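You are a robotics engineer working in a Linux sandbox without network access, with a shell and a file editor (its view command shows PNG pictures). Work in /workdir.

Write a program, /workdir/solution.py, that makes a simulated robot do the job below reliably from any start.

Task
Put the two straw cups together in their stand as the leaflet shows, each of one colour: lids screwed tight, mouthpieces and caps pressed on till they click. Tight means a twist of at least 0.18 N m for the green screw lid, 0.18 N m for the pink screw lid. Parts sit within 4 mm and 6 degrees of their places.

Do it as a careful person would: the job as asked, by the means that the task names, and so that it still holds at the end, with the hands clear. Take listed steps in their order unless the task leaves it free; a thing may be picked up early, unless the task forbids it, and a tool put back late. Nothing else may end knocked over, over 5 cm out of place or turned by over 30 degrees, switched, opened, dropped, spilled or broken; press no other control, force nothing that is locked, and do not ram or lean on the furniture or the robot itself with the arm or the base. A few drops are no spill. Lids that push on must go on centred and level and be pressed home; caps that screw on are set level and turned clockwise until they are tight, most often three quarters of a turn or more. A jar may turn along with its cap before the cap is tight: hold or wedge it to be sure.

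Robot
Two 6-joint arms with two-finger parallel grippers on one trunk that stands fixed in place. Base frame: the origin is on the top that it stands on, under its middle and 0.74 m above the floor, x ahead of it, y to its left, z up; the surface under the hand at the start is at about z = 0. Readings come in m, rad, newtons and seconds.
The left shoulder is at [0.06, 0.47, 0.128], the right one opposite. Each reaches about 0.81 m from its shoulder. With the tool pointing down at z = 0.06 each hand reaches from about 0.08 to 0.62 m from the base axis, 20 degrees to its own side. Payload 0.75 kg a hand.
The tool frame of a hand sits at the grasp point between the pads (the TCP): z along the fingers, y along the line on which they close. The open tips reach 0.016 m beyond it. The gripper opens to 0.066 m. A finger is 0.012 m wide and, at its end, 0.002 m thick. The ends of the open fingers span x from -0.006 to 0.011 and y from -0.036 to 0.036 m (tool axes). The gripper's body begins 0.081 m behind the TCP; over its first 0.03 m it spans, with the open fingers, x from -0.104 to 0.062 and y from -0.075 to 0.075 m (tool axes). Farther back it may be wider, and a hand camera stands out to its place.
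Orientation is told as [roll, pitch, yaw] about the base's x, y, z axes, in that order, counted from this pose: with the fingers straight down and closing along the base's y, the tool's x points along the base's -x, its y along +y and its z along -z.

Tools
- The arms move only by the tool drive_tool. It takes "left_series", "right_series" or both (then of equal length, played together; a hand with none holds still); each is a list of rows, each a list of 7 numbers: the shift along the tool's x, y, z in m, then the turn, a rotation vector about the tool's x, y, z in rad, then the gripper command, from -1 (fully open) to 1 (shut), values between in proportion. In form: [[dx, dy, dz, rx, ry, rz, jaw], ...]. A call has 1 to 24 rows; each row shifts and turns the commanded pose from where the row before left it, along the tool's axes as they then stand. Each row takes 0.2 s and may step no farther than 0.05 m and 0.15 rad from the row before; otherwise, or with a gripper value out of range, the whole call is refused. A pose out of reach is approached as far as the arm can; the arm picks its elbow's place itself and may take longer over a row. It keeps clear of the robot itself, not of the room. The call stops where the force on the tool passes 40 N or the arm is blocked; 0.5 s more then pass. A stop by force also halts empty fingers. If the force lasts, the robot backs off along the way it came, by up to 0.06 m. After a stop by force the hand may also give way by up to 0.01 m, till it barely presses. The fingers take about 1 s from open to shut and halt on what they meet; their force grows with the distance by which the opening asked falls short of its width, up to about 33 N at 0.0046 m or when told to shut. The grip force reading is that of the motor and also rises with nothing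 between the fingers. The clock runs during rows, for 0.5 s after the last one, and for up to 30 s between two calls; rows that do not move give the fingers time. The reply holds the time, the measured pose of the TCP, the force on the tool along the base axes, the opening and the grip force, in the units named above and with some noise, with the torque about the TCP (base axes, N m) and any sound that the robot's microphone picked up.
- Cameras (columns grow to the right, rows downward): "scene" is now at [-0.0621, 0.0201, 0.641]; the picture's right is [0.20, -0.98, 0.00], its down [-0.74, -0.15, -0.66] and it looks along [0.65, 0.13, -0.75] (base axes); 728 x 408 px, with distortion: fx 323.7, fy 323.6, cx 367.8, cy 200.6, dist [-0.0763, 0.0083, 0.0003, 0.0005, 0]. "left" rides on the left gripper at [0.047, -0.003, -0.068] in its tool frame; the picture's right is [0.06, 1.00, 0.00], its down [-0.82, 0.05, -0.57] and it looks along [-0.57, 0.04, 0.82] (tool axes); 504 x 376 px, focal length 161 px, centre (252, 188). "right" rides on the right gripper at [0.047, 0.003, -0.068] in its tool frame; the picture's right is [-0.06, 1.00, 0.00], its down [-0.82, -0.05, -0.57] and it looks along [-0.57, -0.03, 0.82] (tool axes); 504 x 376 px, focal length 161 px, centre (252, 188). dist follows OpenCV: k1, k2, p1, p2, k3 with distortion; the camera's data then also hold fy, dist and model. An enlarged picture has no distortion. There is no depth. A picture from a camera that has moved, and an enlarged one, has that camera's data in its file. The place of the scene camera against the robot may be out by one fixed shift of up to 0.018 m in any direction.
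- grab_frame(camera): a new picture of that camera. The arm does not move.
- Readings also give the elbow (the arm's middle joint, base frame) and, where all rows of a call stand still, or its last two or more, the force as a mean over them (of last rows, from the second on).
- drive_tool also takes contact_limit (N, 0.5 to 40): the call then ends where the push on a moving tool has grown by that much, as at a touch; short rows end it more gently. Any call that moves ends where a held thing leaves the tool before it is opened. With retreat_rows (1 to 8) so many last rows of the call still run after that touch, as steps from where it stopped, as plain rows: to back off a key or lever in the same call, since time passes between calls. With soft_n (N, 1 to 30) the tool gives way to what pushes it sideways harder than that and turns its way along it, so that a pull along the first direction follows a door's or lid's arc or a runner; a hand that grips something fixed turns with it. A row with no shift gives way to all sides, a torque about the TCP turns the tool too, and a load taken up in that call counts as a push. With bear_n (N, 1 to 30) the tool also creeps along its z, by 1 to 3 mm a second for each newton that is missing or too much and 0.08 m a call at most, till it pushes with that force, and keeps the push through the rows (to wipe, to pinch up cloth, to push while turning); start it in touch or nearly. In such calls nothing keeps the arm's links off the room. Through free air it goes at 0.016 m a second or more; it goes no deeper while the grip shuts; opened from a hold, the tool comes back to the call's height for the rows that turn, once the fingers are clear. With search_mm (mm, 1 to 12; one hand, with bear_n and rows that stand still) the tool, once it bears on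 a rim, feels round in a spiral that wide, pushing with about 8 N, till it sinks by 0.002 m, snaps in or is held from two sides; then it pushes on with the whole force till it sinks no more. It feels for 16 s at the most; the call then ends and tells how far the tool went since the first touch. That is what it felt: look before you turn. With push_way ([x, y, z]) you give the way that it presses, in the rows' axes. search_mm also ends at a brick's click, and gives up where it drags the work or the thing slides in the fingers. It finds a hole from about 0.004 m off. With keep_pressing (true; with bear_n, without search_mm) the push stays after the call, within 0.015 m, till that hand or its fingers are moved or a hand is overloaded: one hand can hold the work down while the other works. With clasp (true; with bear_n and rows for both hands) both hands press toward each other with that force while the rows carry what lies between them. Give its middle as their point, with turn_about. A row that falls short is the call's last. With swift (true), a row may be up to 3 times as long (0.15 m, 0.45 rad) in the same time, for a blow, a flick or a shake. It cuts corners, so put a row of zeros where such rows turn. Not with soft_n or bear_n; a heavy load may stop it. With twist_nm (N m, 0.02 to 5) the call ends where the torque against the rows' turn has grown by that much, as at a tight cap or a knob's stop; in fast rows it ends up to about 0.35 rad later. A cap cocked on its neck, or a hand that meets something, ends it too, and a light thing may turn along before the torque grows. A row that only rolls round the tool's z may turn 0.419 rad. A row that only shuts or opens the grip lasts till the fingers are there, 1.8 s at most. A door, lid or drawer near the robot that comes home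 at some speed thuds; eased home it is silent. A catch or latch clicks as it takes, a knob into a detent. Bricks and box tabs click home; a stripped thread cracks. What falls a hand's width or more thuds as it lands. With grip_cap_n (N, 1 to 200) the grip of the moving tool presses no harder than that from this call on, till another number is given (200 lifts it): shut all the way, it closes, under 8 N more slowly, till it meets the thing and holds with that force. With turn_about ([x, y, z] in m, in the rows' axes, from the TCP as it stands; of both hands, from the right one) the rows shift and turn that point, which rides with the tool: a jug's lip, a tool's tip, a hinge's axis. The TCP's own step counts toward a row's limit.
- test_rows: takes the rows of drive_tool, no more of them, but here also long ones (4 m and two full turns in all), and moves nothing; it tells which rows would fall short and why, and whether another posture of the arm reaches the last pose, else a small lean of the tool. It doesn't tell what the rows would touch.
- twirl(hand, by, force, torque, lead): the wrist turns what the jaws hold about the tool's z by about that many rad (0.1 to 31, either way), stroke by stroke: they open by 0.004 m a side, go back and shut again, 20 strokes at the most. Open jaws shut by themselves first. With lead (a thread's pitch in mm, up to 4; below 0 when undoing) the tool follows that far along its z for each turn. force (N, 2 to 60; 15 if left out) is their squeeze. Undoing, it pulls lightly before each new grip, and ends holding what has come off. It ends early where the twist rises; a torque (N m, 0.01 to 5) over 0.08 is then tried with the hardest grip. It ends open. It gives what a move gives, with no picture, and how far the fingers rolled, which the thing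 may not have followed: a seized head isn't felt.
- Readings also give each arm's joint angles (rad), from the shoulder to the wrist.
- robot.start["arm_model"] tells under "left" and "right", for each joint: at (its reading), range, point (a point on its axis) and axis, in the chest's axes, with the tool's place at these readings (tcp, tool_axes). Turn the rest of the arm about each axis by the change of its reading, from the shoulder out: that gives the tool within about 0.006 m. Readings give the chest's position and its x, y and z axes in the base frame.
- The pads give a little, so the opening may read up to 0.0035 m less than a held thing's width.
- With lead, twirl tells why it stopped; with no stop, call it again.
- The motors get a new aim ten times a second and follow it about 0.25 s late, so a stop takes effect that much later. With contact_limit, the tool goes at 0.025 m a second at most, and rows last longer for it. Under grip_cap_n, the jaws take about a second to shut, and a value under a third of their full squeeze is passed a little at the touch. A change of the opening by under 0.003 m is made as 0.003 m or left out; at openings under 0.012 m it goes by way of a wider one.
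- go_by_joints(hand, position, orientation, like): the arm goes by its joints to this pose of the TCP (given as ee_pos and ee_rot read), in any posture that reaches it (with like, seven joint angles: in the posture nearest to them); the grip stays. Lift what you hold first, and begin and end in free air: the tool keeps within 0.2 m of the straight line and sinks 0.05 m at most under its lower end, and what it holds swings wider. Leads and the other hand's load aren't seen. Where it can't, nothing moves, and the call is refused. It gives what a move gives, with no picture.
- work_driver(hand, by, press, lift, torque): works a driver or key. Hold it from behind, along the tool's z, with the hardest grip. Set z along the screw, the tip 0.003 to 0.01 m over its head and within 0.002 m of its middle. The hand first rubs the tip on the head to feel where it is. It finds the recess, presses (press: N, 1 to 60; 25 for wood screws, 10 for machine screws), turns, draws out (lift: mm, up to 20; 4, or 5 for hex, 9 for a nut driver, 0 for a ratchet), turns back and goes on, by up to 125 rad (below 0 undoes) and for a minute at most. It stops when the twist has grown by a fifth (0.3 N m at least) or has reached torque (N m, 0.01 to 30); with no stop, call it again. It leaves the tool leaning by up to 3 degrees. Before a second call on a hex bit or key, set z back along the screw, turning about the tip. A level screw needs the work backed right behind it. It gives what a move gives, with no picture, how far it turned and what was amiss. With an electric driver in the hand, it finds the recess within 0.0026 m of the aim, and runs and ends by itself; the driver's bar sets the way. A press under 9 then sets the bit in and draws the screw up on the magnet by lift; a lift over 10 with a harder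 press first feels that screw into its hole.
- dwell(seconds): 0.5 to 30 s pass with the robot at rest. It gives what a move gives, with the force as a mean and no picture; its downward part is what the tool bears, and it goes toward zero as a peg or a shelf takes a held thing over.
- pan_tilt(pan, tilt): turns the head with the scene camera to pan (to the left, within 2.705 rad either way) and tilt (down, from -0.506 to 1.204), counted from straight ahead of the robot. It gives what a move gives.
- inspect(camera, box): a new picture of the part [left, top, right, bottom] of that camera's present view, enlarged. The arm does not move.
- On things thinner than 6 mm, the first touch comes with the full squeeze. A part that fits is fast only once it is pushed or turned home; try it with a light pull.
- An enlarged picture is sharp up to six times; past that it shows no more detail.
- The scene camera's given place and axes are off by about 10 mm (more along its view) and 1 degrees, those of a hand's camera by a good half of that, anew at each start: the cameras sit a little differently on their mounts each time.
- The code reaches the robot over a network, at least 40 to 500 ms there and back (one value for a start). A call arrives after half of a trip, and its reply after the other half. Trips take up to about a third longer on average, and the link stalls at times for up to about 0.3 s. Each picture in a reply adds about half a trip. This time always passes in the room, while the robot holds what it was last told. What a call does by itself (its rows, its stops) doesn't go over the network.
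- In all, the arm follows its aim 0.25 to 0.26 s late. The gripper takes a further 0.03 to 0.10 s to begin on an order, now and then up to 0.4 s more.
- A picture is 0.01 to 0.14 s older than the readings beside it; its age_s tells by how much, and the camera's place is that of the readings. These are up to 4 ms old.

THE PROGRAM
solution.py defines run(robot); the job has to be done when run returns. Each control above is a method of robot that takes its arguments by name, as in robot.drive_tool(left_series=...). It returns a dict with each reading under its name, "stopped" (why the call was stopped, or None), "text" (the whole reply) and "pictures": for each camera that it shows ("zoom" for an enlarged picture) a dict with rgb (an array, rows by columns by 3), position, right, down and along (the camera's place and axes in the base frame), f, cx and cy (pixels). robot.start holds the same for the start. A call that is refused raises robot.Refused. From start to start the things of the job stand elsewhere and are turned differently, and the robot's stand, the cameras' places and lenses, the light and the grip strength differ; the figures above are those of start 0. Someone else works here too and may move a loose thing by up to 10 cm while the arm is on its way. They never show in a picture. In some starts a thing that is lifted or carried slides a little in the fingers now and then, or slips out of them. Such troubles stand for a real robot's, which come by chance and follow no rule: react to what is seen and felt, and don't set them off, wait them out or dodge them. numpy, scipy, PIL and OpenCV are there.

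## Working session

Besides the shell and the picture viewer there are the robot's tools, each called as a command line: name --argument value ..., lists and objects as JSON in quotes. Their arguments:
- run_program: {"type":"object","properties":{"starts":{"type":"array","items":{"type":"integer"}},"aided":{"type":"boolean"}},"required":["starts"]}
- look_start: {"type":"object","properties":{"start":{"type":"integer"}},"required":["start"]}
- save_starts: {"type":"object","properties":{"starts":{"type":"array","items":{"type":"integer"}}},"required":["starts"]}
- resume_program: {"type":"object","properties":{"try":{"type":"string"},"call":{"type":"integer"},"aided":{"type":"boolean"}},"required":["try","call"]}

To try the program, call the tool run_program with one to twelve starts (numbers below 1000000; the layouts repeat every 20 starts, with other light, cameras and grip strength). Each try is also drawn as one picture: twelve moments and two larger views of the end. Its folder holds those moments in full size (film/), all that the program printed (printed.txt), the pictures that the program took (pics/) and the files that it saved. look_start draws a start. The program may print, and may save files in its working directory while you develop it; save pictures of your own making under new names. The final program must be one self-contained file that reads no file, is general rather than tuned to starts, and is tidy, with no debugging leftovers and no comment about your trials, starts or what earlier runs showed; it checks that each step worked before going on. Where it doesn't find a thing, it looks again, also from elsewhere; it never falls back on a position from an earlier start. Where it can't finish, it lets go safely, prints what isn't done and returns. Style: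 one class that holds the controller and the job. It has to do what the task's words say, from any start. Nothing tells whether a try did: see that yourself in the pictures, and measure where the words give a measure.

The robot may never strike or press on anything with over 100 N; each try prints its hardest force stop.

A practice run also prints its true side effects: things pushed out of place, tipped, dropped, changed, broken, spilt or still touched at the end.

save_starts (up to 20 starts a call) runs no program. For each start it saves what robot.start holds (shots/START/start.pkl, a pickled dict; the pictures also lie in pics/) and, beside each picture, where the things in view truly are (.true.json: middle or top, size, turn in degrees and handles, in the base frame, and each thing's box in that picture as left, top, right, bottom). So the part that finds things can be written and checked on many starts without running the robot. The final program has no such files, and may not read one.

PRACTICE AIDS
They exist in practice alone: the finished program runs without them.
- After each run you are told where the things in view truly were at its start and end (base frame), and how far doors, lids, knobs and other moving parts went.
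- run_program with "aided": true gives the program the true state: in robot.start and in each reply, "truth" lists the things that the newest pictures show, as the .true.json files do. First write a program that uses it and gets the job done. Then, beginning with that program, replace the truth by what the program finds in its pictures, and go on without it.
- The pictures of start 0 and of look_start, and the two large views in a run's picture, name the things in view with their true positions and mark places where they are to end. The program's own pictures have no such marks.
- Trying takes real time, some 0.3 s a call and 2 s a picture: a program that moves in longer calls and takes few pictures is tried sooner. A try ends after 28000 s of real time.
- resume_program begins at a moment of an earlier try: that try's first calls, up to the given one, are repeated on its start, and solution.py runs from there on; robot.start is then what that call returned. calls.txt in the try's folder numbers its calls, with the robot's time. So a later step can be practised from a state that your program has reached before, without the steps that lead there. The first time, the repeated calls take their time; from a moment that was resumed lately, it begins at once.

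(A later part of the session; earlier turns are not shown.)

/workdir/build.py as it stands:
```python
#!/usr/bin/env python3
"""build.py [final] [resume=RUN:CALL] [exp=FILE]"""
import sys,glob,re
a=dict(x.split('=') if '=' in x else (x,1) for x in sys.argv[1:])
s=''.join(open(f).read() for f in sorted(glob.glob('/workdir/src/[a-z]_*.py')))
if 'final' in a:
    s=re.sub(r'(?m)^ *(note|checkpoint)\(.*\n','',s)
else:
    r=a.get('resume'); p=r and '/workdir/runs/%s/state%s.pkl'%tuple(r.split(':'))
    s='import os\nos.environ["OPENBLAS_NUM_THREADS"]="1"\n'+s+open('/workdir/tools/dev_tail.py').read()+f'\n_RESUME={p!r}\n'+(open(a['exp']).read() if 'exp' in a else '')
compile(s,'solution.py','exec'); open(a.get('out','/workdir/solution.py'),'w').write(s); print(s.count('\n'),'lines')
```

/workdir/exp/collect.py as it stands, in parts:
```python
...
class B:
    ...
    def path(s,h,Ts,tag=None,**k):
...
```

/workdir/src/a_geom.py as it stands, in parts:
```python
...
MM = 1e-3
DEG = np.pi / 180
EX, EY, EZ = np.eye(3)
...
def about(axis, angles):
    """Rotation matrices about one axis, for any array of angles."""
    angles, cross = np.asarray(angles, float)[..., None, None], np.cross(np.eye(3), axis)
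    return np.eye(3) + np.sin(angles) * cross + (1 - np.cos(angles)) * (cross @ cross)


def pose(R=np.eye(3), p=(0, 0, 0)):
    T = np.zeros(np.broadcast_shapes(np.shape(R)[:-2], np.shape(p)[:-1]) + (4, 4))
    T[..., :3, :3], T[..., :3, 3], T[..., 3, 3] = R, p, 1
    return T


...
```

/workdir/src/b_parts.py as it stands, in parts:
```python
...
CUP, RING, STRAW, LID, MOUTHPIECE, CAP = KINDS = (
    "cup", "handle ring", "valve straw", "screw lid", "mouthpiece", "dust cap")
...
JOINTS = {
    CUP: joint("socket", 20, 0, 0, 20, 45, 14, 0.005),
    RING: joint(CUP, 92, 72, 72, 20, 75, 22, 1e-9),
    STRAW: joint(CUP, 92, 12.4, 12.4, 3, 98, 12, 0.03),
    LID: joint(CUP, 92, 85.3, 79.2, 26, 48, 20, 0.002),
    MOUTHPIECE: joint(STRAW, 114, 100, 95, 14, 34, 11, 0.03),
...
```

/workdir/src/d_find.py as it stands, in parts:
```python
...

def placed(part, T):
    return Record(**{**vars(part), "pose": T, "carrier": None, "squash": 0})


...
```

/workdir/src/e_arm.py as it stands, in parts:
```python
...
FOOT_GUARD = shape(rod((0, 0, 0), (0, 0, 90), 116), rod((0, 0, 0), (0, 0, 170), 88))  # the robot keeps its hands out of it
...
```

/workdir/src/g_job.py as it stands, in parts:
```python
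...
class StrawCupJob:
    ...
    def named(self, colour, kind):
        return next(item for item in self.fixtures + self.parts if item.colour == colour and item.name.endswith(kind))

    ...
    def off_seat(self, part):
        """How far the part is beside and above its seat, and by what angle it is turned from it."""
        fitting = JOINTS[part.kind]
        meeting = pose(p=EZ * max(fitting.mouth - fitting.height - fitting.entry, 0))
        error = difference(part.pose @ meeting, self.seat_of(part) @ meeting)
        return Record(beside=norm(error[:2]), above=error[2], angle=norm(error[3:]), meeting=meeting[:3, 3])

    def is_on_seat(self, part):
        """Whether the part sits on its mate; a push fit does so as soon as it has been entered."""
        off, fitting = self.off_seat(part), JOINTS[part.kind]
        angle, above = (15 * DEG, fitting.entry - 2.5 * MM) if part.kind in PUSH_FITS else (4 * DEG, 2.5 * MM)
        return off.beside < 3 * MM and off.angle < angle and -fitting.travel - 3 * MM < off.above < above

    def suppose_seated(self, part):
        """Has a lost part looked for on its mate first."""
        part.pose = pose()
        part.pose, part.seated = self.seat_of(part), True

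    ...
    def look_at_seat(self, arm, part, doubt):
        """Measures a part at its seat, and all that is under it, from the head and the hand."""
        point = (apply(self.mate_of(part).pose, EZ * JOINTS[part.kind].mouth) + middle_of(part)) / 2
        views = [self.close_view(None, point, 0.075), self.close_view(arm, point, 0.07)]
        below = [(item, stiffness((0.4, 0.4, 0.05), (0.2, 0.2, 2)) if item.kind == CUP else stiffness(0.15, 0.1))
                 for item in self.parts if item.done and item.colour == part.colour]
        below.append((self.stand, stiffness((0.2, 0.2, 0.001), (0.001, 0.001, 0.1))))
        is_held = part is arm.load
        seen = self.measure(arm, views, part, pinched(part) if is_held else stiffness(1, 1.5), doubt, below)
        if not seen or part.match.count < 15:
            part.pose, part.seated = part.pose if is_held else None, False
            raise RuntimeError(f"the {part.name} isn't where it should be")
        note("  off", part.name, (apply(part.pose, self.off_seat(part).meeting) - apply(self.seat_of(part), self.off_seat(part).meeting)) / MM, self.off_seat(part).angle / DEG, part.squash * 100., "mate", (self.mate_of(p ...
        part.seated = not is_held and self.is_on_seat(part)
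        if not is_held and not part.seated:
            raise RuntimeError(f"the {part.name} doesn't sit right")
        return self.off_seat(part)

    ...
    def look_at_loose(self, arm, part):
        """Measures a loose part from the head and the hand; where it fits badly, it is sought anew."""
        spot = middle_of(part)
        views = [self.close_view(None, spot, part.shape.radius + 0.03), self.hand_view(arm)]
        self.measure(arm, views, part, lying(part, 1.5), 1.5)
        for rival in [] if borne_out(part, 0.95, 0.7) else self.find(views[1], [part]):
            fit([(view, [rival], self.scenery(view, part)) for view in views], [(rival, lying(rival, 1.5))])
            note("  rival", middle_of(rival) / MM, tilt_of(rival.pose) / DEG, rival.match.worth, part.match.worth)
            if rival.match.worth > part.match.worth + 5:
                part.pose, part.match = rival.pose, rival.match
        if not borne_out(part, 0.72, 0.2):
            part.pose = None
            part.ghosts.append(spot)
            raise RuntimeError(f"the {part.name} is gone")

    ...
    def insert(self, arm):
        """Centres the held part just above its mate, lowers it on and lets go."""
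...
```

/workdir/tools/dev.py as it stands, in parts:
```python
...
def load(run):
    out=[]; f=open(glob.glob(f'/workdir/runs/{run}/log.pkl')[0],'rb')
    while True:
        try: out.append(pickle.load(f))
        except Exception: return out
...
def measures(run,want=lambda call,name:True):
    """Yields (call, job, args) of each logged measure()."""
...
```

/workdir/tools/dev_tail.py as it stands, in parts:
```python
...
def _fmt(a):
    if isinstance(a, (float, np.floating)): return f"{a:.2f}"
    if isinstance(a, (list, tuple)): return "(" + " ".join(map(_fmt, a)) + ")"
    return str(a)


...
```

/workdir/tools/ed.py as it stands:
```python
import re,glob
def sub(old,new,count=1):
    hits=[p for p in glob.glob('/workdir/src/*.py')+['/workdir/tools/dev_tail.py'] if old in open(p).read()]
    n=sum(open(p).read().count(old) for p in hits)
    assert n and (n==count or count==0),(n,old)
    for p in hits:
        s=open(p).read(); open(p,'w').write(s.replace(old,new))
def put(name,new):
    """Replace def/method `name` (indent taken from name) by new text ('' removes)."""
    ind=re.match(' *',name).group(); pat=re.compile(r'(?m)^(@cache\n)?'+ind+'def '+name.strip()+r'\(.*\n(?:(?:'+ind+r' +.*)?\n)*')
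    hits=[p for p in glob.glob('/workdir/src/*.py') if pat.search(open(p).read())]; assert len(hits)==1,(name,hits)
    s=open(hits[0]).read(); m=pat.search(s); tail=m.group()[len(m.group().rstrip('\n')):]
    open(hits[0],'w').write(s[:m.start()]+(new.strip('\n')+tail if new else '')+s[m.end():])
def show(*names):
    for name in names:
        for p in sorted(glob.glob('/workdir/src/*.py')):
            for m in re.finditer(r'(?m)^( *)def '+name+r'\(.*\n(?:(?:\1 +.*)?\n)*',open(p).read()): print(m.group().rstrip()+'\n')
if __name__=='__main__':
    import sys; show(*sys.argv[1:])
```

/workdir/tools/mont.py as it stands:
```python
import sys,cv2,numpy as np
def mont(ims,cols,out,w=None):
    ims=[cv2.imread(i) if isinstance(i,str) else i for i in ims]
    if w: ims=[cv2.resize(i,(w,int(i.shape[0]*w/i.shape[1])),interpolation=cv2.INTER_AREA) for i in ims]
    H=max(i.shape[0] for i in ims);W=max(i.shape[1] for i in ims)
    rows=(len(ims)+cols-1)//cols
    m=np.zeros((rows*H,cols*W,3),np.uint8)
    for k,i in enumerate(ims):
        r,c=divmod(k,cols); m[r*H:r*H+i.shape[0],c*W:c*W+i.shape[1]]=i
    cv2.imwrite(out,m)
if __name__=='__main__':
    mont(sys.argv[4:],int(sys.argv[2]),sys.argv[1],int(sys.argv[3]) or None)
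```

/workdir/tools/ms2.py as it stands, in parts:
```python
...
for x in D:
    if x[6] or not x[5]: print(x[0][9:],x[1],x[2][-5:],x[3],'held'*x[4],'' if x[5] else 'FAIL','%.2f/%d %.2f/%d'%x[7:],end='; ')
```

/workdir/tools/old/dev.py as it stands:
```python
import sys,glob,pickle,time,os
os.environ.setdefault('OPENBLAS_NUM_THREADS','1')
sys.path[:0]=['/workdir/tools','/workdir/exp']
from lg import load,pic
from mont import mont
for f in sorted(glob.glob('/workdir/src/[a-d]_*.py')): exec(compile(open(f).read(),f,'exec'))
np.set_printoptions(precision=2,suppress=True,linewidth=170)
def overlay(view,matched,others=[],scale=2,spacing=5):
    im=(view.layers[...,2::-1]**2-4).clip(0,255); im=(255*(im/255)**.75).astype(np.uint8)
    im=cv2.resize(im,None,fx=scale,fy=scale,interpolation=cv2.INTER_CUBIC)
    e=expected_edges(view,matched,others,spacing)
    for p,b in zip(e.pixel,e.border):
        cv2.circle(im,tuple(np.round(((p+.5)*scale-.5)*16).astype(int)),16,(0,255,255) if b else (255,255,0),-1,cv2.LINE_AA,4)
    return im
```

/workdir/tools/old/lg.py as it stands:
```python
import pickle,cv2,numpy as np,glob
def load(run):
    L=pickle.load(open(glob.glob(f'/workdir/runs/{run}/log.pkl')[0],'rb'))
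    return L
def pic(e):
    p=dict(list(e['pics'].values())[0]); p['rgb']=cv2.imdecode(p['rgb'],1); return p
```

```bash
cd /workdir/tools && cat > t17.py <<'EOF'
from dev import *
import dev, copy; N=[]; dev.note=lambda *a:N.append(a)
for run in sys.argv[2:]:
  for call,j,(arm,views,part,prior,doubt,*rest) in measures(run):
    N.clear()
    if sys.argv[1]=='loose' and not rest and len(views)==2:
        j.close_view=lambda *a:views[0]; j.hand_view=lambda a:views[1]; t=time.time(); err=''
        try: j.look_at_loose(arm,part)
        except RuntimeError as e: err=e
        r=[n for n in N if 'rival' in n[0]]
        if r or err: print(run,call,part.name,err,[dev._fmt(x) for x in r[0][1:]] if r else '','%.1fs'%(time.time()-t),flush=True)
    if sys.argv[1]=='seat' and rest and arm.load is None and doubt>=2 and part.kind!=CAP:
        it=iter(views*2); j.close_view=lambda *a:next(it)
        j.look_at_seat(arm,part,doubt); part.done=True; part.carrier=None if part.kind==CUP else j.named(part.colour,CUP)
        nxt=j.named(part.colour,KINDS[KINDS.index(part.kind)+1]); j.suppose_seated(nxt); err='CONFIRMED'
        try: j.look_at_seat(arm,nxt,2)
        except RuntimeError as e: err=''
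        m=nxt.match
        if err or m.outline>.5: print(run,call,nxt.name,err,'%.2f/%d %.2f/%d'%(m.outline,m.outer,m.detail,m.inner),flush=True)
EOF
(python3 t17.py loose 028_start{0,1,2,3,4,5,6,7,8,9} > /tmp/a.txt 2>&1 &  python3 t17.py seat 028_start{0,3,5,7} > /tmp/b.txt 2>&1; wait); cut -c1-130 /tmp/a.txt; echo; cut -c1-100 /tmp/b.txt | head -60
```

```text
028_start0 232 pink handle ring  ['[ 385.4  -230.5    39.18]', '0.04', '89.30', '89.30'] 0.3s
028_start0 321 pink valve straw  ['[ 450.93 -153.05   22.85]', '81.79', '41.60', '43.70'] 0.5s
028_start1 55 green cup  ['[106.48 259.63  46.67]', '0.14', '55.70', '53.50'] 0.3s
028_start1 251 green valve straw  ['[265.69 279.    28.19]', '76.45', '11.20', '11.20'] 0.3s
028_start1 328 green screw lid  ['[177.58  24.52  22.04]', '0.57', '30.90', '31.90'] 0.3s
028_start2 274 green valve straw  ['[213.94 291.54  27.87]', '74.63', '44.00', '41.00'] 0.3s
028_start2 312 pink valve straw  ['[ 403.49 -102.49   27.19]', '74.74', '39.50', '40.60'] 0.5s
028_start2 564 green mouthpiece  ['[216.84  30.09  17.24]', '84.85', '2.90', '3.20'] 0.3s
028_start3 59 green cup  ['[314.33 345.46  55.53]', '0.04', '66.90', '70.30'] 0.3s
028_start3 354 green screw lid  ['[246.99 173.94  22.44]', '0.82', '52.00', '51.00'] 0.3s
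028_start5 560 green mouthpiece  ['[460.05 158.15  18.15]', '89.56', '17.00', '7.50'] 1.3s
028_start6 168 green handle ring  ['[462.15 428.94  18.56]', '58.31', '58.60', '39.00'] 0.3s
028_start6 321 pink valve straw  ['[506.02  -5.    21.47]', '81.71', '53.50', '53.30'] 0.5s
028_start6 577 green mouthpiece  ['[493.47 223.29  17.95]', '89.02', '20.50', '8.40'] 0.3s
028_start7 56 green cup  ['[454.33 111.34  54.81]', '0.10', '78.30', '74.30'] 1.6s
028_start7 64 green cup  ['[454.12 111.42  54.94]', '0.06', '77.10', '76.30'] 0.3s
028_start7 171 green handle ring  ['[393.73 228.88  32.81]', '10.40', '34.60', '36.50'] 0.3s
028_start7 735 green dust cap  ['[235.66  -2.67  32.04]', '89.94', '55.20', '40.80'] 0.3s
028_start8 58 green cup  ['[126.25 142.48  46.23]', '0.03', '48.40', '48.40'] 0.3s
028_start9 270 green valve straw  ['[476.9  -97.65  27.41]', '75.01', '50.10', '46.90'] 0.3s

028_start0 224 green valve straw  0.75/32 0.18/55
028_start0 273 pink valve straw  0.51/57 0.38/76
028_start0 313 green screw lid  1.00/5 0.67/46
028_start0 355 pink screw lid  0.89/19 0.67/33
028_start0 463 green mouthpiece  1.00/15 0.25/60
028_start0 517 pink mouthpiece  1.00/1 0.45/40
028_start0 769 pink dust cap  1.00/17 0.20/80
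028_start0 789 pink dust cap  1.00/8 0.29/75
028_start3 200 green valve straw  1.00/19 0.31/88
028_start3 254 pink valve straw  1.00/2 0.14/37
028_start3 297 green screw lid  1.00/25 0.74/38
028_start3 346 pink screw lid  1.00/8 0.78/40
028_start3 397 green mouthpiece  1.00/12 0.28/32
028_start3 457 green mouthpiece  1.00/2 0.29/91
028_start3 507 pink mouthpiece  1.00/4 0.56/27
028_start3 564 pink mouthpiece  1.00/1 0.65/17
028_start3 629 green dust cap  0.54/52 0.30/81
028_start5 266 pink valve straw  1.00/1 0.10/41
028_start5 304 green screw lid  0.87/23 0.68/31
028_start5 342 pink screw lid  1.00/8 0.71/45
028_start5 446 green mouthpiece  1.00/3 0.37/41
028_start5 711 pink dust cap  1.00/1 0.35/62
028_start5 733 pink dust cap  1.00/15 0.31/87
028_start7 216 green valve straw  1.00/1 0.37/97
028_start7 265 pink valve straw  1.00/3 0.25/97
028_start7 312 green screw lid  1.00/5 0.62/47
028_start7 355 pink screw lid  0.74/31 0.58/24
028_start7 415 green mouthpiece  1.00/10 0.28/64
028_start7 418 green mouthpiece  1.00/9 0.27/48
028_start7 585 pink mouthpiece  1.00/3 0.49/74
028_start7 637 green dust cap  0.54/48 0.41/69
028_start7 641 green dust cap  0.69/45 0.35/80
028_start7 656 green dust cap  0.62/24 0.30/108
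028_start7 710 pink dust cap  0.52/31 0.19/99
```

```bash
cd /workdir && cat > /tmp/e.py <<'EOF'
import sys; sys.path.insert(0,'tools')
from ed import *
sub('''def placed(part, T):''','''def spun_like(T, part):
    """Of the poses that look the same as T, the one nearest to the part's."""
    options = T @ pose(about(EZ, np.arange(0, 360, 180 if part.kind == RING else 2) * DEG))
    return options[np.sum(options[:, :3, :3] * part.pose[:3, :3], (1, 2)).argmax()]


def placed(part, T):''')
sub("part.pose, part.match = rival.pose, rival.match","part.pose, part.match = spun_like(rival.pose, part), rival.match")
sub('''        if not seen or part.match.count < 15:
''','''        if not seen or part.match.count < 15 or self.off_seat(part).above < -JOINTS[part.kind].travel - 3 * MM:
''')
sub("return off.beside < 3 * MM and off.angle < angle and -fitting.travel - 3 * MM < off.above < above","return off.beside < 3 * MM and off.angle < angle and off.above < above")
EOF
python3 /tmp/e.py && ./build.py
```

```text
2013 lines
```

run_program --starts '[24,12,13,14,15,17,18,19]' --aided true

```text
start 24: the program ran to its end; ended at 1197 s after 886 calls; force stops 0; side effects: none; picture: runs/030_start24/film.png
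truly, at the start (base frame, m): green cup middle [0.127, 0.084, 0.046], turned 166.0 degrees; green handle ring middle [0.394, 0.352, 0.028], turned -120.0 degrees; green valve straw middle [0.475, 0.228, 0.024], turned -75.0 degrees; pink cup middle [0.463, -0.036, 0.055], turned 121.0 degrees; pink handle ring middle [0.438, -0.285, 0.039], turned -90.0 degrees; pink valve straw middle [0.162, -0.205, 0.057], turned 94.0 degrees; green screw lid middle [0.275, 0.29, 0.023], turned -90.0 degrees; green mouthpiece middle [0.476, -0.125, 0.017], turned -65.0 degrees; green dust cap middle [0.526, 0.323, 0.025], turned -36.0 degrees; pink screw lid middle [0.275, -0.29, 0.023], turned -90.0 degrees; pink mouthpiece middle [0.26, 0.028, 0.017], turned -2.0 degrees; pink dust cap middle [0.224, -0.025, 0.031], turned -68.0 degrees; white cup stand middle [0.36, 0.0, 0.024], turned -90.0 degrees; straw cup board middle [0.36, 0.0, 0.044], turned -90.0 degrees; straw cup leaflet middle [0.637, 0.003, 0.133], turned -90.0 degrees
truly, at the end (base frame, m): green cup middle [0.359, 0.07, 0.065], turned -170.0 degrees; green handle ring middle [0.36, 0.07, 0.074], turned -90.0 degrees; pink cup middle [0.36, -0.067, 0.065], turned 126.0 degrees; pink handle ring middle [0.36, -0.067, 0.074], turned -91.0 degrees; green screw lid middle [0.359, 0.07, 0.111], turned 68.0 degrees; green dust cap middle [0.359, 0.07, 0.145], turned 77.0 degrees; pink screw lid middle [0.36, -0.067, 0.111], turned 99.0 degrees; pink dust cap middle [0.36, -0.067, 0.145], turned -61.0 degrees; yellow t-shirt middle [0.335, 0.618, 0.032], its own corners (two of the hem, then the upper outer ends) [[0.34, 0.539, 0.001], [0.332, 0.611, 0.001], [0.434, 0.667, 0.001], [0.259, 0.563, 0.001]], the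 middle of its top edge [0.358, 0.702, 0.005], 21% lying open

start 12: the program ran to its end; ended at 1050 s after 877 calls; force stops 0; side effects: none; picture: runs/030_start12/film.png
truly, at the start (base frame, m): green cup middle [0.351, 0.23, 0.055], turned 63.0 degrees; green handle ring middle [0.495, 0.425, 0.016], turned -6.0 degrees; green valve straw middle [0.196, 0.304, 0.057], turned 53.0 degrees; pink cup middle [0.464, 0.094, 0.055], turned 93.0 degrees; pink handle ring middle [0.438, -0.235, 0.039], turned -90.0 degrees; pink valve straw middle [0.37, -0.116, 0.027], turned 29.0 degrees; green screw lid middle [0.306, 0.329, 0.023], turned -45.0 degrees; green mouthpiece middle [0.188, 0.119, 0.008], turned 10.0 degrees; green dust cap middle [0.263, 0.062, 0.031], turned 13.0 degrees; pink screw lid middle [0.275, -0.24, 0.023], turned -90.0 degrees; pink mouthpiece middle [0.185, 0.193, 0.008], turned -28.0 degrees; pink dust cap middle [0.523, -0.244, 0.022], turned -12.0 degrees; white cup stand middle [0.36, 0.05, 0.024], turned -90.0 degrees; straw cup board middle [0.36, 0.05, 0.044], turned -90.0 degrees; straw cup leaflet middle [0.641, 0.063, 0.133], turned -91.0 degrees
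truly, at the end (base frame, m): green cup middle [0.36, 0.118, 0.065], turned 55.0 degrees; green handle ring middle [0.359, 0.118, 0.074], turned -90.0 degrees; pink cup middle [0.359, -0.019, 0.065], turned 82.0 degrees; pink handle ring middle [0.36, -0.019, 0.074], turned -90.0 degrees; green screw lid middle [0.36, 0.118, 0.111], turned 110.0 degrees; green dust cap middle [0.36, 0.119, 0.145], turned -155.0 degrees; pink screw lid middle [0.359, -0.019, 0.111], turned 109.0 degrees; pink dust cap middle [0.359, -0.019, 0.145], turned -65.0 degrees; yellow t-shirt middle [0.335, 0.668, 0.032], its own corners (two of the hem, then the upper outer ends) [[0.34, 0.589, 0.001], [0.332, 0.661, 0.001], [0.434, 0.717, 0.001], [0.259, 0.613, 0.001]], the middle of its top edge [0.358, 0.752, 0.005], 21% lying open

start 13: the program ran to its end; ended at 1129 s after 909 calls; force stops 0; side effects: none; picture: runs/030_start13/film.png
truly, at the start (base frame, m): green cup middle [0.078, 0.113, 0.046], turned 124.0 degrees; green handle ring middle [0.349, 0.317, 0.022], turned -125.0 degrees; green valve straw middle [0.164, 0.013, 0.057], turned -90.0 degrees; pink cup middle [0.283, -0.446, 0.046], turned -78.0 degrees; pink handle ring middle [0.388, -0.335, 0.039], turned -90.0 degrees; pink valve straw middle [0.44, -0.085, 0.027], turned -93.0 degrees; green screw lid middle [0.316, 0.189, 0.023], turned 103.0 degrees; green dust cap middle [0.143, -0.106, 0.022], turned 180.0 degrees; pink screw lid middle [0.225, -0.34, 0.023], turned -90.0 degrees; pink mouthpiece middle [0.201, 0.172, 0.017], turned 74.0 degrees; pink dust cap middle [0.309, -0.335, 0.031], turned 3.0 degrees; white cup stand middle [0.31, -0.05, 0.024], turned -90.0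 degrees; straw cup board middle [0.31, -0.05, 0.044], turned -90.0 degrees; straw cup leaflet middle [0.588, -0.066, 0.133], turned -89.0 degrees
truly, at the end (base frame, m): green cup middle [0.309, 0.019, 0.065], turned 145.0 degrees; green handle ring middle [0.309, 0.019, 0.074], turned -90.0 degrees; pink cup middle [0.309, -0.119, 0.065], turned -25.0 degrees; pink handle ring middle [0.31, -0.119, 0.074], turned -89.0 degrees; green screw lid middle [0.309, 0.019, 0.111], turned -5.0 degrees; green dust cap middle [0.309, 0.019, 0.145], turned -87.0 degrees; pink screw lid middle [0.309, -0.119, 0.111], turned 100.0 degrees; pink mouthpiece middle [0.31, -0.118, 0.146], turned 61.0 degrees; pink dust cap middle [0.309, -0.119, 0.145], turned -28.0 degrees; yellow t-shirt middle [0.286, 0.568, 0.032], its own corners (two of the hem, then the upper outer ends) [[0.29, 0.489, 0.001], [0.282, 0.561, 0.001], [0.384, 0.617, 0.001], [0.209, 0.513, 0.001]], the middle of its top edge [0.309, 0.652, 0.005], 21% lying open

start 14: the program ran to its end; ended at 1274 s after 880 calls; force stops 0; side effects: none; picture: runs/030_start14/film.png
truly, at the start (base frame, m): green cup middle [0.482, 0.229, 0.055], turned -19.0 degrees; green handle ring middle [0.443, 0.38, 0.019], turned -57.0 degrees; green valve straw middle [0.221, 0.007, 0.021], turned 89.0 degrees; pink cup middle [0.329, -0.202, 0.055], turned 66.0 degrees; pink handle ring middle [0.438, -0.285, 0.039], turned -90.0 degrees; pink valve straw middle [0.219, -0.045, 0.024], turned 84.0 degrees; green screw lid middle [0.124, 0.271, 0.014], turned 159.0 degrees; green mouthpiece middle [0.257, 0.125, 0.017], turned 5.0 degrees; green dust cap middle [0.179, 0.157, 0.022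], turned -8.0 degrees; pink screw lid middle [0.275, -0.29, 0.023], turned -90.0 degrees; pink mouthpiece middle [0.282, -0.042, 0.017], turned -163.0 degrees; pink dust cap middle [0.19, -0.327, 0.022], turned -102.0 degrees; white cup stand middle [0.36, 0.0, 0.024], turned -90.0 degrees; straw cup board middle [0.36, 0.0, 0.044], turned -90.0 degrees; straw cup leaflet middle [0.635, 0.0, 0.133], turned -90.0 degrees
truly, at the end (base frame, m): green cup middle [0.359, 0.069, 0.065], turned -42.0 degrees; green handle ring middle [0.36, 0.07, 0.074], turned -92.0 degrees; pink cup middle [0.359, -0.068, 0.065], turned 78.0 degrees; pink handle ring middle [0.359, -0.068, 0.074], turned -89.0 degrees; green screw lid middle [0.359, 0.069, 0.111], turned -2.0 degrees; green dust cap middle [0.359, 0.069, 0.145], turned 30.0 degrees; pink screw lid middle [0.359, -0.068, 0.111], turned 99.0 degrees; pink dust cap middle [0.359, -0.068, 0.145], turned -65.0 degrees; yellow t-shirt middle [0.336, 0.618, 0.032], its own corners (two of the hem, then the upper outer ends) [[0.34, 0.539, 0.001], [0.332, 0.611, 0.001], [0.434, 0.667, 0.001], [0.259, 0.563, 0.001]], the middle of its top edge [0.359, 0.702, 0.005], 21% lying open

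start 15: the program ran to its end; ended at 1009 s after 849 calls; force stops 0; side effects: none; picture: runs/030_start15/film.png
truly, at the start (base frame, m): green cup middle [0.203, 0.204, 0.055], turned 87.0 degrees; green handle ring middle [0.318, 0.435, 0.019], turned 128.0 degrees; green valve straw middle [0.447, 0.136, 0.024], turned -126.0 degrees; pink cup middle [0.21, -0.086, 0.055], turned 83.0 degrees; pink handle ring middle [0.388, -0.235, 0.039], turned -90.0 degrees; pink valve straw middle [0.445, 0.046, 0.024], turned -57.0 degrees; green screw lid middle [0.125, 0.182, 0.014], turned -179.0 degrees; green mouthpiece middle [0.329, -0.143, 0.017], turned 14.0 degrees; green dust cap middle [0.474, 0.306, 0.022], turned -70.0 degrees; pink screw lid middle [0.225, -0.24, 0.023], turned -90.0 degrees; pink mouthpiece middle [0.33, -0.302, 0.017], turned 167.0 degrees; pink dust cap middle [0.139, -0.188, 0.022], turned -83.0 degrees; white cup stand middle [0.31, 0.05, 0.024], turned -90.0 degrees; straw cup board middle [0.31, 0.05, 0.044], turned -90.0 degrees; straw cup leaflet middle [0.585, 0.05, 0.133], turned -90.0 degrees
truly, at the end (base frame, m): green cup middle [0.309, 0.118, 0.065], turned 85.0 degrees; green handle ring middle [0.309, 0.118, 0.074], turned -90.0 degrees; pink cup middle [0.309, -0.018, 0.065], turned 79.0 degrees; pink handle ring middle [0.309, -0.018, 0.074], turned -90.0 degrees; green screw lid middle [0.309, 0.118, 0.111], turned 21.0 degrees; green dust cap middle [0.309, 0.118, 0.145], turned 93.0 degrees; pink screw lid middle [0.309, -0.018, 0.111], turned -6.0 degrees; pink dust cap middle [0.309, -0.018, 0.145], turned -95.0 degrees; yellow t-shirt middle [0.285, 0.668, 0.032], its own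 corners (two of the hem, then the upper outer ends) [[0.29, 0.589, 0.001], [0.282, 0.661, 0.001], [0.384, 0.717, 0.001], [0.209, 0.613, 0.001]], the middle of its top edge [0.308, 0.752, 0.005], 21% lying open

start 17: the program ran to its end; ended at 1259 s after 895 calls; force stops 0; side effects: none; picture: runs/030_start17/film.png
truly, at the start (base frame, m): green cup middle [0.298, 0.218, 0.055], turned -116.0 degrees; green handle ring middle [0.367, 0.437, 0.019], turned 36.0 degrees; green valve straw middle [0.459, 0.165, 0.018], turned -16.0 degrees; pink cup middle [0.193, -0.089, 0.055], turned -110.0 degrees; pink handle ring middle [0.388, -0.235, 0.039], turned -90.0 degrees; pink valve straw middle [0.41, 0.018, 0.027], turned -48.0 degrees; green screw lid middle [0.075, 0.234, 0.014], turned -8.0 degrees; green mouthpiece middle [0.301, -0.135, 0.017], turned -11.0 degrees; green dust cap middle [0.131, 0.32, 0.022], turned 170.0 degrees; pink screw lid middle [0.225, -0.24, 0.023], turned -90.0 degrees; pink mouthpiece middle [0.263, 0.29, 0.017], turned -65.0 degrees; pink dust cap middle [0.146, -0.286, 0.022], turned -9.0 degrees; white cup stand middle [0.31, 0.05, 0.024], turned -90.0 degrees; straw cup board middle [0.31, 0.05, 0.044], turned -90.0 degrees; straw cup leaflet middle [0.594, 0.031, 0.133], turned -90.0 degrees
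truly, at the end (base frame, m): green cup middle [0.308, 0.119, 0.065], turned -118.0 degrees; green handle ring middle [0.307, 0.119, 0.074], turned 89.0 degrees; pink cup middle [0.309, -0.018, 0.065], turned -113.0 degrees; pink handle ring middle [0.31, -0.018, 0.074], turned -89.0 degrees; green screw lid middle [0.308, 0.119, 0.111], turned -156.0 degrees; green mouthpiece middle [0.308, 0.119, 0.147], turned -75.0 degrees; green dust cap middle [0.308, 0.119, 0.145], turned 103.0 degrees; pink screw lid middle [0.309, -0.018, 0.111], turned 91.0 degrees; pink dust cap middle [0.309, -0.018, 0.145], turned -42.0 degrees; yellow t-shirt middle [0.285, 0.668, 0.032], its own corners (two of the hem, then the upper outer ends) [[0.29, 0.589, 0.001], [0.282, 0.661, 0.001], [0.384, 0.717, 0.001], [0.209, 0.613, 0.001]], the middle of its top edge [0.308, 0.752, 0.005], 21% lying open

start 18: the program ran to its end; ended at 1075 s after 873 calls; force stops 0; side effects: none; picture: runs/030_start18/film.png
truly, at the start (base frame, m): green cup middle [0.278, 0.218, 0.055], turned -102.0 degrees; green handle ring middle [0.509, 0.381, 0.024], turned -72.0 degrees; green valve straw middle [0.51, 0.231, 0.021], turned -90.0 degrees; pink cup middle [0.092, -0.042, 0.046], turned -89.0 degrees; pink handle ring middle [0.438, -0.235, 0.039], turned -90.0 degrees; pink valve straw middle [0.382, -0.128, 0.027], turned 123.0 degrees; green screw lid middle [0.233, 0.325, 0.023], turned 154.0 degrees; green mouthpiece middle [0.182, -0.084, 0.008], turned 99.0 degrees; green dust cap middle [0.24, 0.131, 0.031], turned -76.0 degrees; pink screw lid middle [0.275, -0.24, 0.023], turned -90.0 degrees; pink mouthpiece middle [0.205, -0.044, 0.008],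 turned -69.0 degrees; pink dust cap middle [0.175, -0.246, 0.022], turned 141.0 degrees; white cup stand middle [0.36, 0.05, 0.024], turned -90.0 degrees; straw cup board middle [0.36, 0.05, 0.044], turned -90.0 degrees; straw cup leaflet middle [0.639, 0.068, 0.133], turned -91.0 degrees; yellow t-shirt middle [0.336, 0.668, 0.032], its own corners (two of the hem, then the upper outer ends) [[0.34, 0.589, 0.001], [0.332, 0.661, 0.001], [0.434, 0.717, 0.001], [0.259, 0.613, 0.001]], the middle of its top edge [0.359, 0.752, 0.005], 21% lying open
truly, at the end (base frame, m): green cup middle [0.359, 0.119, 0.065], turned -103.0 degrees; green handle ring middle [0.36, 0.119, 0.074], turned -89.0 degrees; pink cup middle [0.359, -0.019, 0.065], turned -116.0 degrees; pink handle ring middle [0.359, -0.019, 0.074], turned -91.0 degrees; green screw lid middle [0.359, 0.119, 0.111], turned -36.0 degrees; green dust cap middle [0.359, 0.118, 0.145], turned 94.0 degrees; pink screw lid middle [0.359, -0.019, 0.111], turned 88.0 degrees; pink dust cap middle [0.359, -0.019, 0.145], turned -95.0 degrees; yellow t-shirt middle [0.336, 0.668, 0.032], its own corners (two of the hem, then the upper outer ends) [[0.34, 0.589, 0.001], [0.332, 0.661, 0.001], [0.434, 0.717, 0.001], [0.259, 0.613, 0.001]], the middle of its top edge [0.359, 0.752, 0.005], 21% lying open

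start 19: the program ran to its end; ended at 1138 s after 988 calls; force stops 0; side effects: none; picture: runs/030_start19/film.png
truly, at the start (base frame, m): green cup middle [0.088, 0.261, 0.029], turned 94.0 degrees; green handle ring middle [0.388, 0.335, 0.039], turned -90.0 degrees; green valve straw middle [0.409, 0.099, 0.027], turned 130.0 degrees; pink cup middle [0.314, -0.123, 0.055], turned -110.0 degrees; pink handle ring middle [0.388, -0.235, 0.039], turned -90.0 degrees; pink valve straw middle [0.168, -0.017, 0.057], turned -159.0 degrees; green screw lid middle [0.253, 0.217, 0.023], turned 18.0 degrees; green mouthpiece middle [0.182, 0.171, 0.017], turned -135.0 degrees; green dust cap middle [0.287, 0.342, 0.031], turned 174.0 degrees; pink screw lid middle [0.225, -0.24, 0.023], turned -90.0 degrees; pink mouthpiece middle [0.438, -0.05, 0.017], turned -113.0 degrees; pink dust cap middle [0.43, 0.017, 0.031], turned 138.0 degrees; white cup stand middle [0.31, 0.05, 0.024], turned -90.0 degrees; straw cup board middle [0.31, 0.05, 0.044], turned -90.0 degrees; straw cup leaflet middle [0.585, 0.05, 0.133], turned -90.0 degrees
truly, at the end (base frame, m): green cup middle [0.309, 0.118, 0.065], turned -130.0 degrees; green handle ring middle [0.309, 0.118, 0.074], turned -90.0 degrees; pink cup middle [0.309, -0.018, 0.065], turned -99.0 degrees; pink handle ring middle [0.309, -0.018, 0.074], turned -88.0 degrees; green screw lid middle [0.309, 0.118, 0.111], turned 167.0 degrees; green dust cap middle [0.309, 0.118, 0.145], turned 60.0 degrees; pink screw lid middle [0.309, -0.018, 0.111], turned 6.0 degrees; pink mouthpiece middle [0.308, -0.017, 0.146], turned 179.0 degrees; pink dust cap middle [0.309, -0.018, 0.145],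 turned 33.0 degrees; yellow t-shirt middle [0.286, 0.668, 0.032], its own corners (two of the hem, then the upper outer ends) [[0.29, 0.589, 0.001], [0.282, 0.661, 0.001], [0.384, 0.717, 0.001], [0.209, 0.613, 0.001]], the middle of its top edge [0.309, 0.752, 0.005], 21% lying open
```

```bash
cd /workdir/tools && python3 end.py '030_*'
cp -r /workdir/src /workdir/src_030; for r in ../runs/028_* ../runs/030_*; do echo $r $(grep -c "HEARD snap" $r/notes.txt) $(grep HEARD $r/notes.txt | grep -v snap | cut -c1-40); done | awk '{printf "%s ", $0} END{print ""}' | sed 's#../runs/##g'
```

```text
030_start12 t 1049.5 yaw [0.0, 0.0] OK
     [59 o4] TROUBLE the green cup has moved
     [469 o113] TROUBLE the pink screw lid has moved
     [742 o179] HEARD thud
     [742 o179] TROUBLE the green dust cap has slipped out
030_start13 t 1129.2 yaw [0.0, 1.0] OK
     [583 o135] plan green mouthpiece left 6.44 1.30 1.87 inf tilt 25.01 110.00 (STOPOVER [0.12 0.09 0.01] 90.00) 1
     [586 o137] TROUBLE the green mouthpiece has moved
     [591 o138] plan green mouthpiece left 5.95 1.20 1.55 inf tilt 20.01 90.00 (STOPOVER [0.12 0.09 0.01] 90.00) 38
     [601 o141] put down green mouthpiece [128.26 78.56 22.46]
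030_start14 t 1273.5 yaw [-2.0, 1.0] OK
     [56 o4] TROUBLE the green cup has moved
     [64 o7] TROUBLE the green cup has moved
     [72 o10] TROUBLE the green cup has moved
030_start15 t 1009.3 yaw [0.0, 0.0] OK
     [565 o132] TROUBLE the green mouthpiece has moved
030_start17 t 1258.9 yaw [-1.0, 1.0] OK
     [170 o32] TROUBLE something is in the way to the green handle ring
     [185 o35] TROUBLE something is in the way to the green handle ring
030_start18 t 1075.2 yaw [1.0, -1.0] OK
     [304 o72] plan pink valve straw left 6.10 1.60 2.41 inf tilt 37.75 100.00 (STOPOVER [0.1 0.18 0. ] 75.00) 7.00
     [314 o75] put down pink valve straw [105.39 138.18 28.28]
030_start19 t 1138.0 yaw [0.0, 2.0] OK
     [62 o4] TROUBLE the fingers missed the green cup
     [485 o113] TROUBLE the pink screw lid has moved
     [797 o185] TROUBLE the pink mouthpiece doesn't go on
030_start24 t 1196.7 yaw [0.0, -1.0] OK
     [558 o132] TROUBLE the green mouthpiece has moved
     [789 o193] plan pink dust cap left 5.69 2.00 2.05 inf tilt 20.00 90.00 (STOPOVER [0.14 0.02 0.02] 90.00) 55.00
     [799 o196] put down pink dust cap [158.94 -2.93 41.87]
028_start0 4 028_start1 4 028_start2 4 028_start3 4 028_start4 3 028_start5 4 028_start6 4 028_start7 4 028_start8 4 028_start9 4 030_start12 4 [742 o179] HEARD thud 030_start13 4 030_start14 4 030_start15 4 030_start17 4 030_start18 4 030_start19 4 030_start24 4 
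```

```bash
cd /workdir && cat tools/n.sh; tools/n.sh 030_start14 48 85 'stand|checkp' | cut -c1-130; echo; tools/n.sh 030_start17 160 205 'stand|checkp'| cut -c1-130; echo;  tools/n.sh 030_start19 50 84 'stand|checkp' | cut -c1-130
```

```text
#!/bin/bash
# n.sh RUN FROM TO [exclude-regex]
sed 's/  */ /g' /workdir/runs/$1/notes.txt | awk -F'[[ ]' -v a=$2 -v b=$3 '!/^\[/ || ($2>=a && $2<=b)' | grep -Ev "${4:-settle|slid|lower}" | cut -c1-170
[48 o1] model [-6.42 -6.79 2.13 0.04 0.17 -0. -4.61 -0.58 -2.67 -0.61 -0.36 -0.01 -0.94 0.06 0.29 -0.77 0.14 -0.17] [4.16 3.34 2.0
[53 o2] plan green cup left 0.00 0.00 0.00 0.00 tilt 1.08 0.00 52.00 65.00 0
[56 o2] WIDER green cup 0.73 102 0.77 145
[56 o4] measure [ 0.75 -2. 0.25 -0.04 -0.7 0.33] green cup 0.92 131 0.88 148 
[56 o4] rival [486.65 213.25 55.25] 0.61 76.20 75.00
[56 o4] pick moved [-9.61 -3.48 10.41 0.58 0.32 9.85] 16.22 13.08
[56 o4] TROUBLE the green cup has moved
[61 o4] found green cup [496.67 216.75 44.86] 1.18 True 0.93 0.00 0.95
[61 o5] plan green cup left 0.00 0.00 0.00 0.00 tilt 1.18 0.00 52.00 65.00 0
[64 o5] WIDER green cup 0.72 101 0.75 144
[64 o7] measure [ 0.5 -1.69 0.16 0.1 -0.55 0.24] green cup 0.93 131 0.90 146 
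[64 o7] pick moved [-10.24 -4.65 10.39 1.03 0.01 -12.97] 16.10 11.78
[64 o7] TROUBLE the green cup has moved
[69 o7] found green cup [496.5 216.75 45.07] 1.11 True 0.93 0.00 0.95
[69 o8] plan green cup left 0.10 0.00 0.06 0.03 tilt 9.32 10.00 52.00 65.00 0
[72 o10] measure [-0.08 -1.91 -0.47 0.13 -0.37 0.39] green cup 0.77 90 0.78 143 
[72 o10] rival [486.72 213.3 55.29] 0.44 74.70 39.30
[72 o10] pick moved [-9.63 -3.99 10.18 0.67 0.19 -0.01] 16.65 12.08
[72 o10] TROUBLE the green cup has moved
[77 o10] found green cup [486.81 212.77 55.43] 1.36 True 0.91 0.01 0.82
[77 o11] plan green cup left 0.14 0.00 0.14 0.00 tilt 1.36 0.00 52.00 65.00 0
[80 o13] measure [ 0.77 -1.67 -0.27 0.17 -0.29 0.25] green cup 0.80 121 0.85 149 
[80 o13] rival [488.71 212.18 55.89] 3.38 3.00 55.30
[80 o13] pick moved [ 0.97 0.07 -0.56 1.18 0.69 0.05] 12.04 12.36
[81 o13] slid [-0.09 0.26 -0.13 -0.02 0.06 -0.04]
[82 o13] slid [-0.05 0.28 0.78 -0.12 -0.03 0.35]
[82 o13] settle [-0.06 0.24 -3.23] 3.20
[83 o13] settle [-0.13 -0.26 -1.54] 3.00
[84 o13] settle [ 0.29 -0.18 0.16] 2.60
[85 o13] gripped 49.80 52.00 12.00

[164 o30] plan green handle ring left 0.93 0.00 0.86 0.07 tilt 58.47 0.00 7.00 20.00 0
[168 o32] measure [-0.26 -0.06 -0.82 -0.19 -0. -0.06] green handle ring 0.99 186 0.79 67 
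[168 o32] pick moved [-0.08 -0.12 -0.15 0.12 -0.2 0.2 ] 7.57 6.86
[169 o32] slid [-0.58 1.98 0.24 0.68 0.12 -0.01]
[170 o32] slid [ 4.79 -6.15 -6.59 0.88 0.12 -0.09]
[170 o32] TROUBLE something is in the way to the green handle ring
[173 o32] slid [ 4.54 -2.69 -4.42 0.78 0.34 0.04]
[179 o33] plan green handle ring left 2.45 0.00 2.38 0.07 tilt 58.49 0.00 7.00 20.00 0
[183 o35] measure [-0.26 -0.03 -0.8 -0.19 0. -0.02] green handle ring 0.99 190 0.78 67 
[183 o35] pick moved [-0.01 0.02 -0.15 0.08 -0.12 0.13] 7.25 6.79
[184 o35] slid [-0.17 -0.97 -1.55 0.22 0.27 -0.01]
[185 o35] slid [ 3.93 -7.82 -7.47 0.27 0.29 -0.14]
[185 o35] TROUBLE something is in the way to the green handle ring
[188 o35] slid [ 4.41 -3.89 -3.02 0.4 0.29 0.08]
[194 o36] plan green handle ring left 4.16 0.40 3.68 0.48 tilt 32.35 31.47 7.00 20.00 0
[197 o38] measure [-0.12 0.24 -0.25 0.07 -0.02 0.04] green handle ring 1.00 206 0.71 79 
[197 o38] pick moved [-0.09 0.05 0.3 0.17 -0.06 -0.03] 14.18 14.48
[198 o38] slid [ 0.59 -2.5 -0.7 0.21 -0.09 -0.16]
[199 o38] slid [ 0.09 -1.58 -1.16 0.19 -0.13 -0.1 ]
[199 o38] settle [ 0.42 -4.2 -4.42] 3.10
[200 o38] settle [ 0.02 -1.14 -1. ] 2.80
[201 o38] settle [-0.16 -0.35 -0.6 ] 2.50
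[202 o38] gripped 5.70 7.00 20.20
[203 o38] slid [ 1.99 0.49 2.31 0.1 -0.59 0.21]
[204 o39] measure [ 0.07 -0.26 -0.44 0.07 -0.09 -0.02] green handle ring 1.00 71 0.86 22 
[204 o39] in hand [ 0.34 -0.76 0. 0.48 -1.1 -0.05] 0.00

[53 o1] found green valve straw [417.19 95.09 28.94] 73.41 False 0.87 0.05 0.92
[53 o1] found green cup [ 96.72 254.44 28.36] 88.26 False 0.99 0.00 0.76
[53 o2] plan green cup left 0.56 0.00 0.30 0.25 tilt 48.26 40.00 52.00 65.00 0
[57 o4] measure [-2.21 -0.72 -0.23 -0.06 -0.11 -0.07] green cup 0.96 147 0.93 109 
[57 o4] pick moved [ 0.04 -0.31 0.83 -0.09 0.9 0.64] 12.55 15.67
[58 o4] slid [-0.71 0.67 0.47 0.22 0.75 0.07]
[59 o4] slid [-1.96 1.39 0.87 0.09 0.44 -0.27]
[59 o4] settle [ 1.68 1.49 -1.59] 2.70
[60 o4] settle [ 1.09 0.19 -0.48] 1.80
[61 o4] settle [-0.82 0.09 0.42] 1.80
[62 o4] gripped 56.60 52.00 12.50
[62 o4] TROUBLE the fingers missed the green cup
[65 o4] slid [-2.51 -0.76 1.44 0.01 0.58 -0.17]
[71 o4] found green valve straw [417.47 95.13 28.63] 73.46 False 0.87 0.05 0.90
[71 o4] found green cup [ 97.77 253.8 28.47] 89.18 False 0.98 0.00 0.72
[71 o5] plan green cup left 2.07 0.00 1.81 0.26 tilt 49.18 40.00 52.00 65.00 0
[75 o7] measure [-1.99 -0.62 0.52 -0.05 0.02 0.01] green cup 0.95 147 0.92 102 
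[75 o7] pick moved [ 0.16 -0.15 0.45 0.14 0.95 0.68] 9.56 12.36
[76 o7] slid [-1.53 0.68 -0.2 -0.2 0.44 0.14]
[77 o7] slid [-1.03 0.52 1.02 -0.04 0.34 0.09]
[77 o7] settle [ 2.67 0.73 -1.36] 1.50
[78 o7] settle [ 0.07 0.45 -0.47] 1.10
[79 o7] gripped 49.70 52.00 11.30
[80 o7] slid [-2.14 -1.83 1.47 -0.1 0.21 -0.13]
[81 o8] measure [-1.74 0.11 -0.18 -0.5 -0.29 -0.21] green cup 0.96 48 0.96 67 
[81 o8] in hand [-0.45 0.03 -0.29 0.46 0.23 -0.39] 0.80
```

```bash
cd /workdir/tools; python3 - <<'EOF'
from dev import *
L=load('030_start17')
for i in (169,170,171,184,185):
    n,k,r=L[i]; print(i,n,r['stopped'],r['left_joint angles'],r['left_contact_force'],r['left_ee_pos'],[l for l in r['text'].split('\n') if 'reach' in l])
EOF
cd ..; tools/n.sh 030_start19 725 850 'stand|checkp|settle|press|measure' | cut -c1-130 | awk '/lower/{n++; if(n%4) next} {print}' | head -70; python3 tools/mont.py pics/a.png 2 700 runs/030_start17/o03[12]* 
```

```text
169 drive_tool None [-0.618, 0.03, 0.0, 2.714, 1.269, 1.087, 2.124] [0.3, 1.0, 3.5] [0.2979, 0.432, 0.0435] []
170 drive_tool None [-0.602, 0.035, 0.0, 2.716, 1.285, 1.082, 2.119] [0.6, 0.4, 2.3] [0.2994, 0.4293, 0.0425] ["left hand out of reach, approached as far as the arm can: row 3 (row 3: the arm would meet the robot's body; short by 0.007 m and 0.0 rad)"]
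171 drive_tool None [-0.634, 0.028, 0.0, 2.716, 1.248, 1.108, 2.136] [0.7, -0.1, -4.6] [0.2946, 0.432, 0.0457] []
184 drive_tool None [-0.628, 0.017, 0.0, 2.71, 1.251, 1.089, 2.133] [1.0, 1.5, 3.3] [0.2975, 0.435, 0.0452] []
185 drive_tool None [-0.604, 0.026, 0.0, 2.712, 1.278, 1.077, 2.126] [-0.4, 1.3, 2.1] [0.3003, 0.431, 0.0433] ["left hand out of reach, approached as far as the arm can: row 4 (row 4: the arm would meet the robot's body; short by 0.005 m and 0.0 rad)"]
[725 o169] off pink mouthpiece [-0.3 0.07 22.32] 0.56 0.00 mate [ -0.28 -66.97 31.3 ] 0.67
[728 o169] lower [-0.35 -0.64 -6.56] -0.56 (0.10 3.70 -1.00)
[732 o169] lower [ 0.21 0.2 -4.95] 5.04 (1.00 2.10 1.70)
[736 o169] lower [-0.05 0.32 0.22] 7.14 (-0.10 -0.80 1.90)
[738 o171] off pink mouthpiece [-0.06 -0.29 16.59] 1.59 0.00 mate [ -0.25 -67.02 31.3 ] 0.59
[741 o171] lower [-0.02 -0.01 -3.03] 6.24 (-0.30 -1.00 1.80)
[745 o171] lower [-0.34 -0.44 -2.33] 10.24 (-0.90 0.90 5.10)
[747 o173] off pink mouthpiece [-0.39 0.17 11.46] 1.99 0.00 mate [ 0.13 -66.77 31.29] 0.72
[748 o173] slid [-0.3 0.34 2.9 0.1 0.19 0.15]
[750 o175] off pink mouthpiece [ 0.58 -0.33 23.44] 0.37 0.00 mate [ 0.04 -66.92 31.3 ] 0.62
[753 o175] lower [-0.37 0.07 -7.56] -0.00 (0.00 0.40 -1.10)
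[757 o175] lower [-0.14 -0.01 -7.61] 7.20 (0.60 -0.90 1.60)
[761 o175] lower [ 0.75 0.11 -1.24] 8.10 (-0.10 0.00 2.30)
[764 o177] off pink mouthpiece [-0.62 0.24 15.96] 1.68 0.01 mate [ 0.06 -66.88 31.3 ] 0.58
[766 o177] lower [-0.36 0.32 -4.01] 7.60 (0.50 0.00 2.00)
[770 o177] lower [-0.34 -0.27 -2.55] 10.90 (-0.20 -0.60 4.80)
[772 o179] off pink mouthpiece [ 0.02 -0.03 11.75] 1.97 0.00 mate [ 0.34 -66.75 31.29] 0.63
[773 o179] slid [ 0.21 1.29 1.64 0.21 -0.17 -0.23]
[775 o181] off pink mouthpiece [-0.13 -1.04 24.3 ] 0.32 0.00 mate [ 0.31 -66.94 31.31] 0.54
[778 o181] lower [ -0.18 -0.47 -10.42] 2.78 (-1.20 -3.10 1.20)
[782 o181] lower [-0.02 -0.38 -9.55] 9.08 (0.20 0.10 2.00)
[786 o181] lower [ 0.25 -0.22 -1.84] 8.68 (-0.10 0.30 2.50)
[789 o183] off pink mouthpiece [ 0.05 0.4 16.88] 1.63 0.00 mate [ 0.26 -66.99 31.3 ] 0.52
[791 o183] lower [ 0.07 0.18 -5.14] 8.28 (0.50 -0.20 1.80)
[795 o183] lower [-0.01 -0.37 -2.55] 10.48 (-1.60 -0.70 4.10)
[797 o185] off pink mouthpiece [-0.12 0.01 11.42] 1.78 0.00 mate [ 0.5 -66.63 31.3 ] 0.58
[797 o185] TROUBLE the pink mouthpiece doesn't go on
[800 o185] slid [-0.26 -0.59 -1.49 -0.12 0.01 -0.01]
[804 o187] off pink mouthpiece [-0.86 -0.34 9.56] 8.31 0.00 mate [ 0.27 -67.08 31.31] 0.32
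[807 o189] off pink mouthpiece [-0.63 -0.23 9.6 ] 8.48 0.00 mate [ 0.14 -67.12 31.32] 0.26
[808 o189] slid [ 0.29 0.43 -1.1 -0.19 0.04 0.19]
[810 o191] off pink mouthpiece [-0.45 -0.2 9.55] 8.76 0.00 mate [ -0.07 -67.05 31.35] 0.32
[831 o191] HEARD snap
[834 o191] slid [-0.28 -0.75 6. 0.69 -0.2 0.14]
[836 o193] off pink mouthpiece [-0.25 0.12 -4.56] 0.41 0.00 mate [ -0.2 -66.97 31.37] 0.35
[841 o194] plan green dust cap left 0.67 0.00 0.12 0.55 tilt 30.21 60.00 44.40 57.40 0
[844 o196] pick moved [-0.04 0.05 0.11 0.56 -0. -0.48] 8.35 9.29
[845 o196] slid [-0.48 1.79 -0.97 0.07 0.17 -0.12]
[846 o196] slid [-1.49 0.27 0.05 0.16 0.2 -0.12]
[848 o196] gripped 42.90 44.40 9.10
[849 o196] slid [ 1.04 -1.39 1.93 -0.16 -0.1 -0.02]
[850 o197] in hand [-1.8 0.03 0.85 0.23 -0.26 -0.48] 0.82
```

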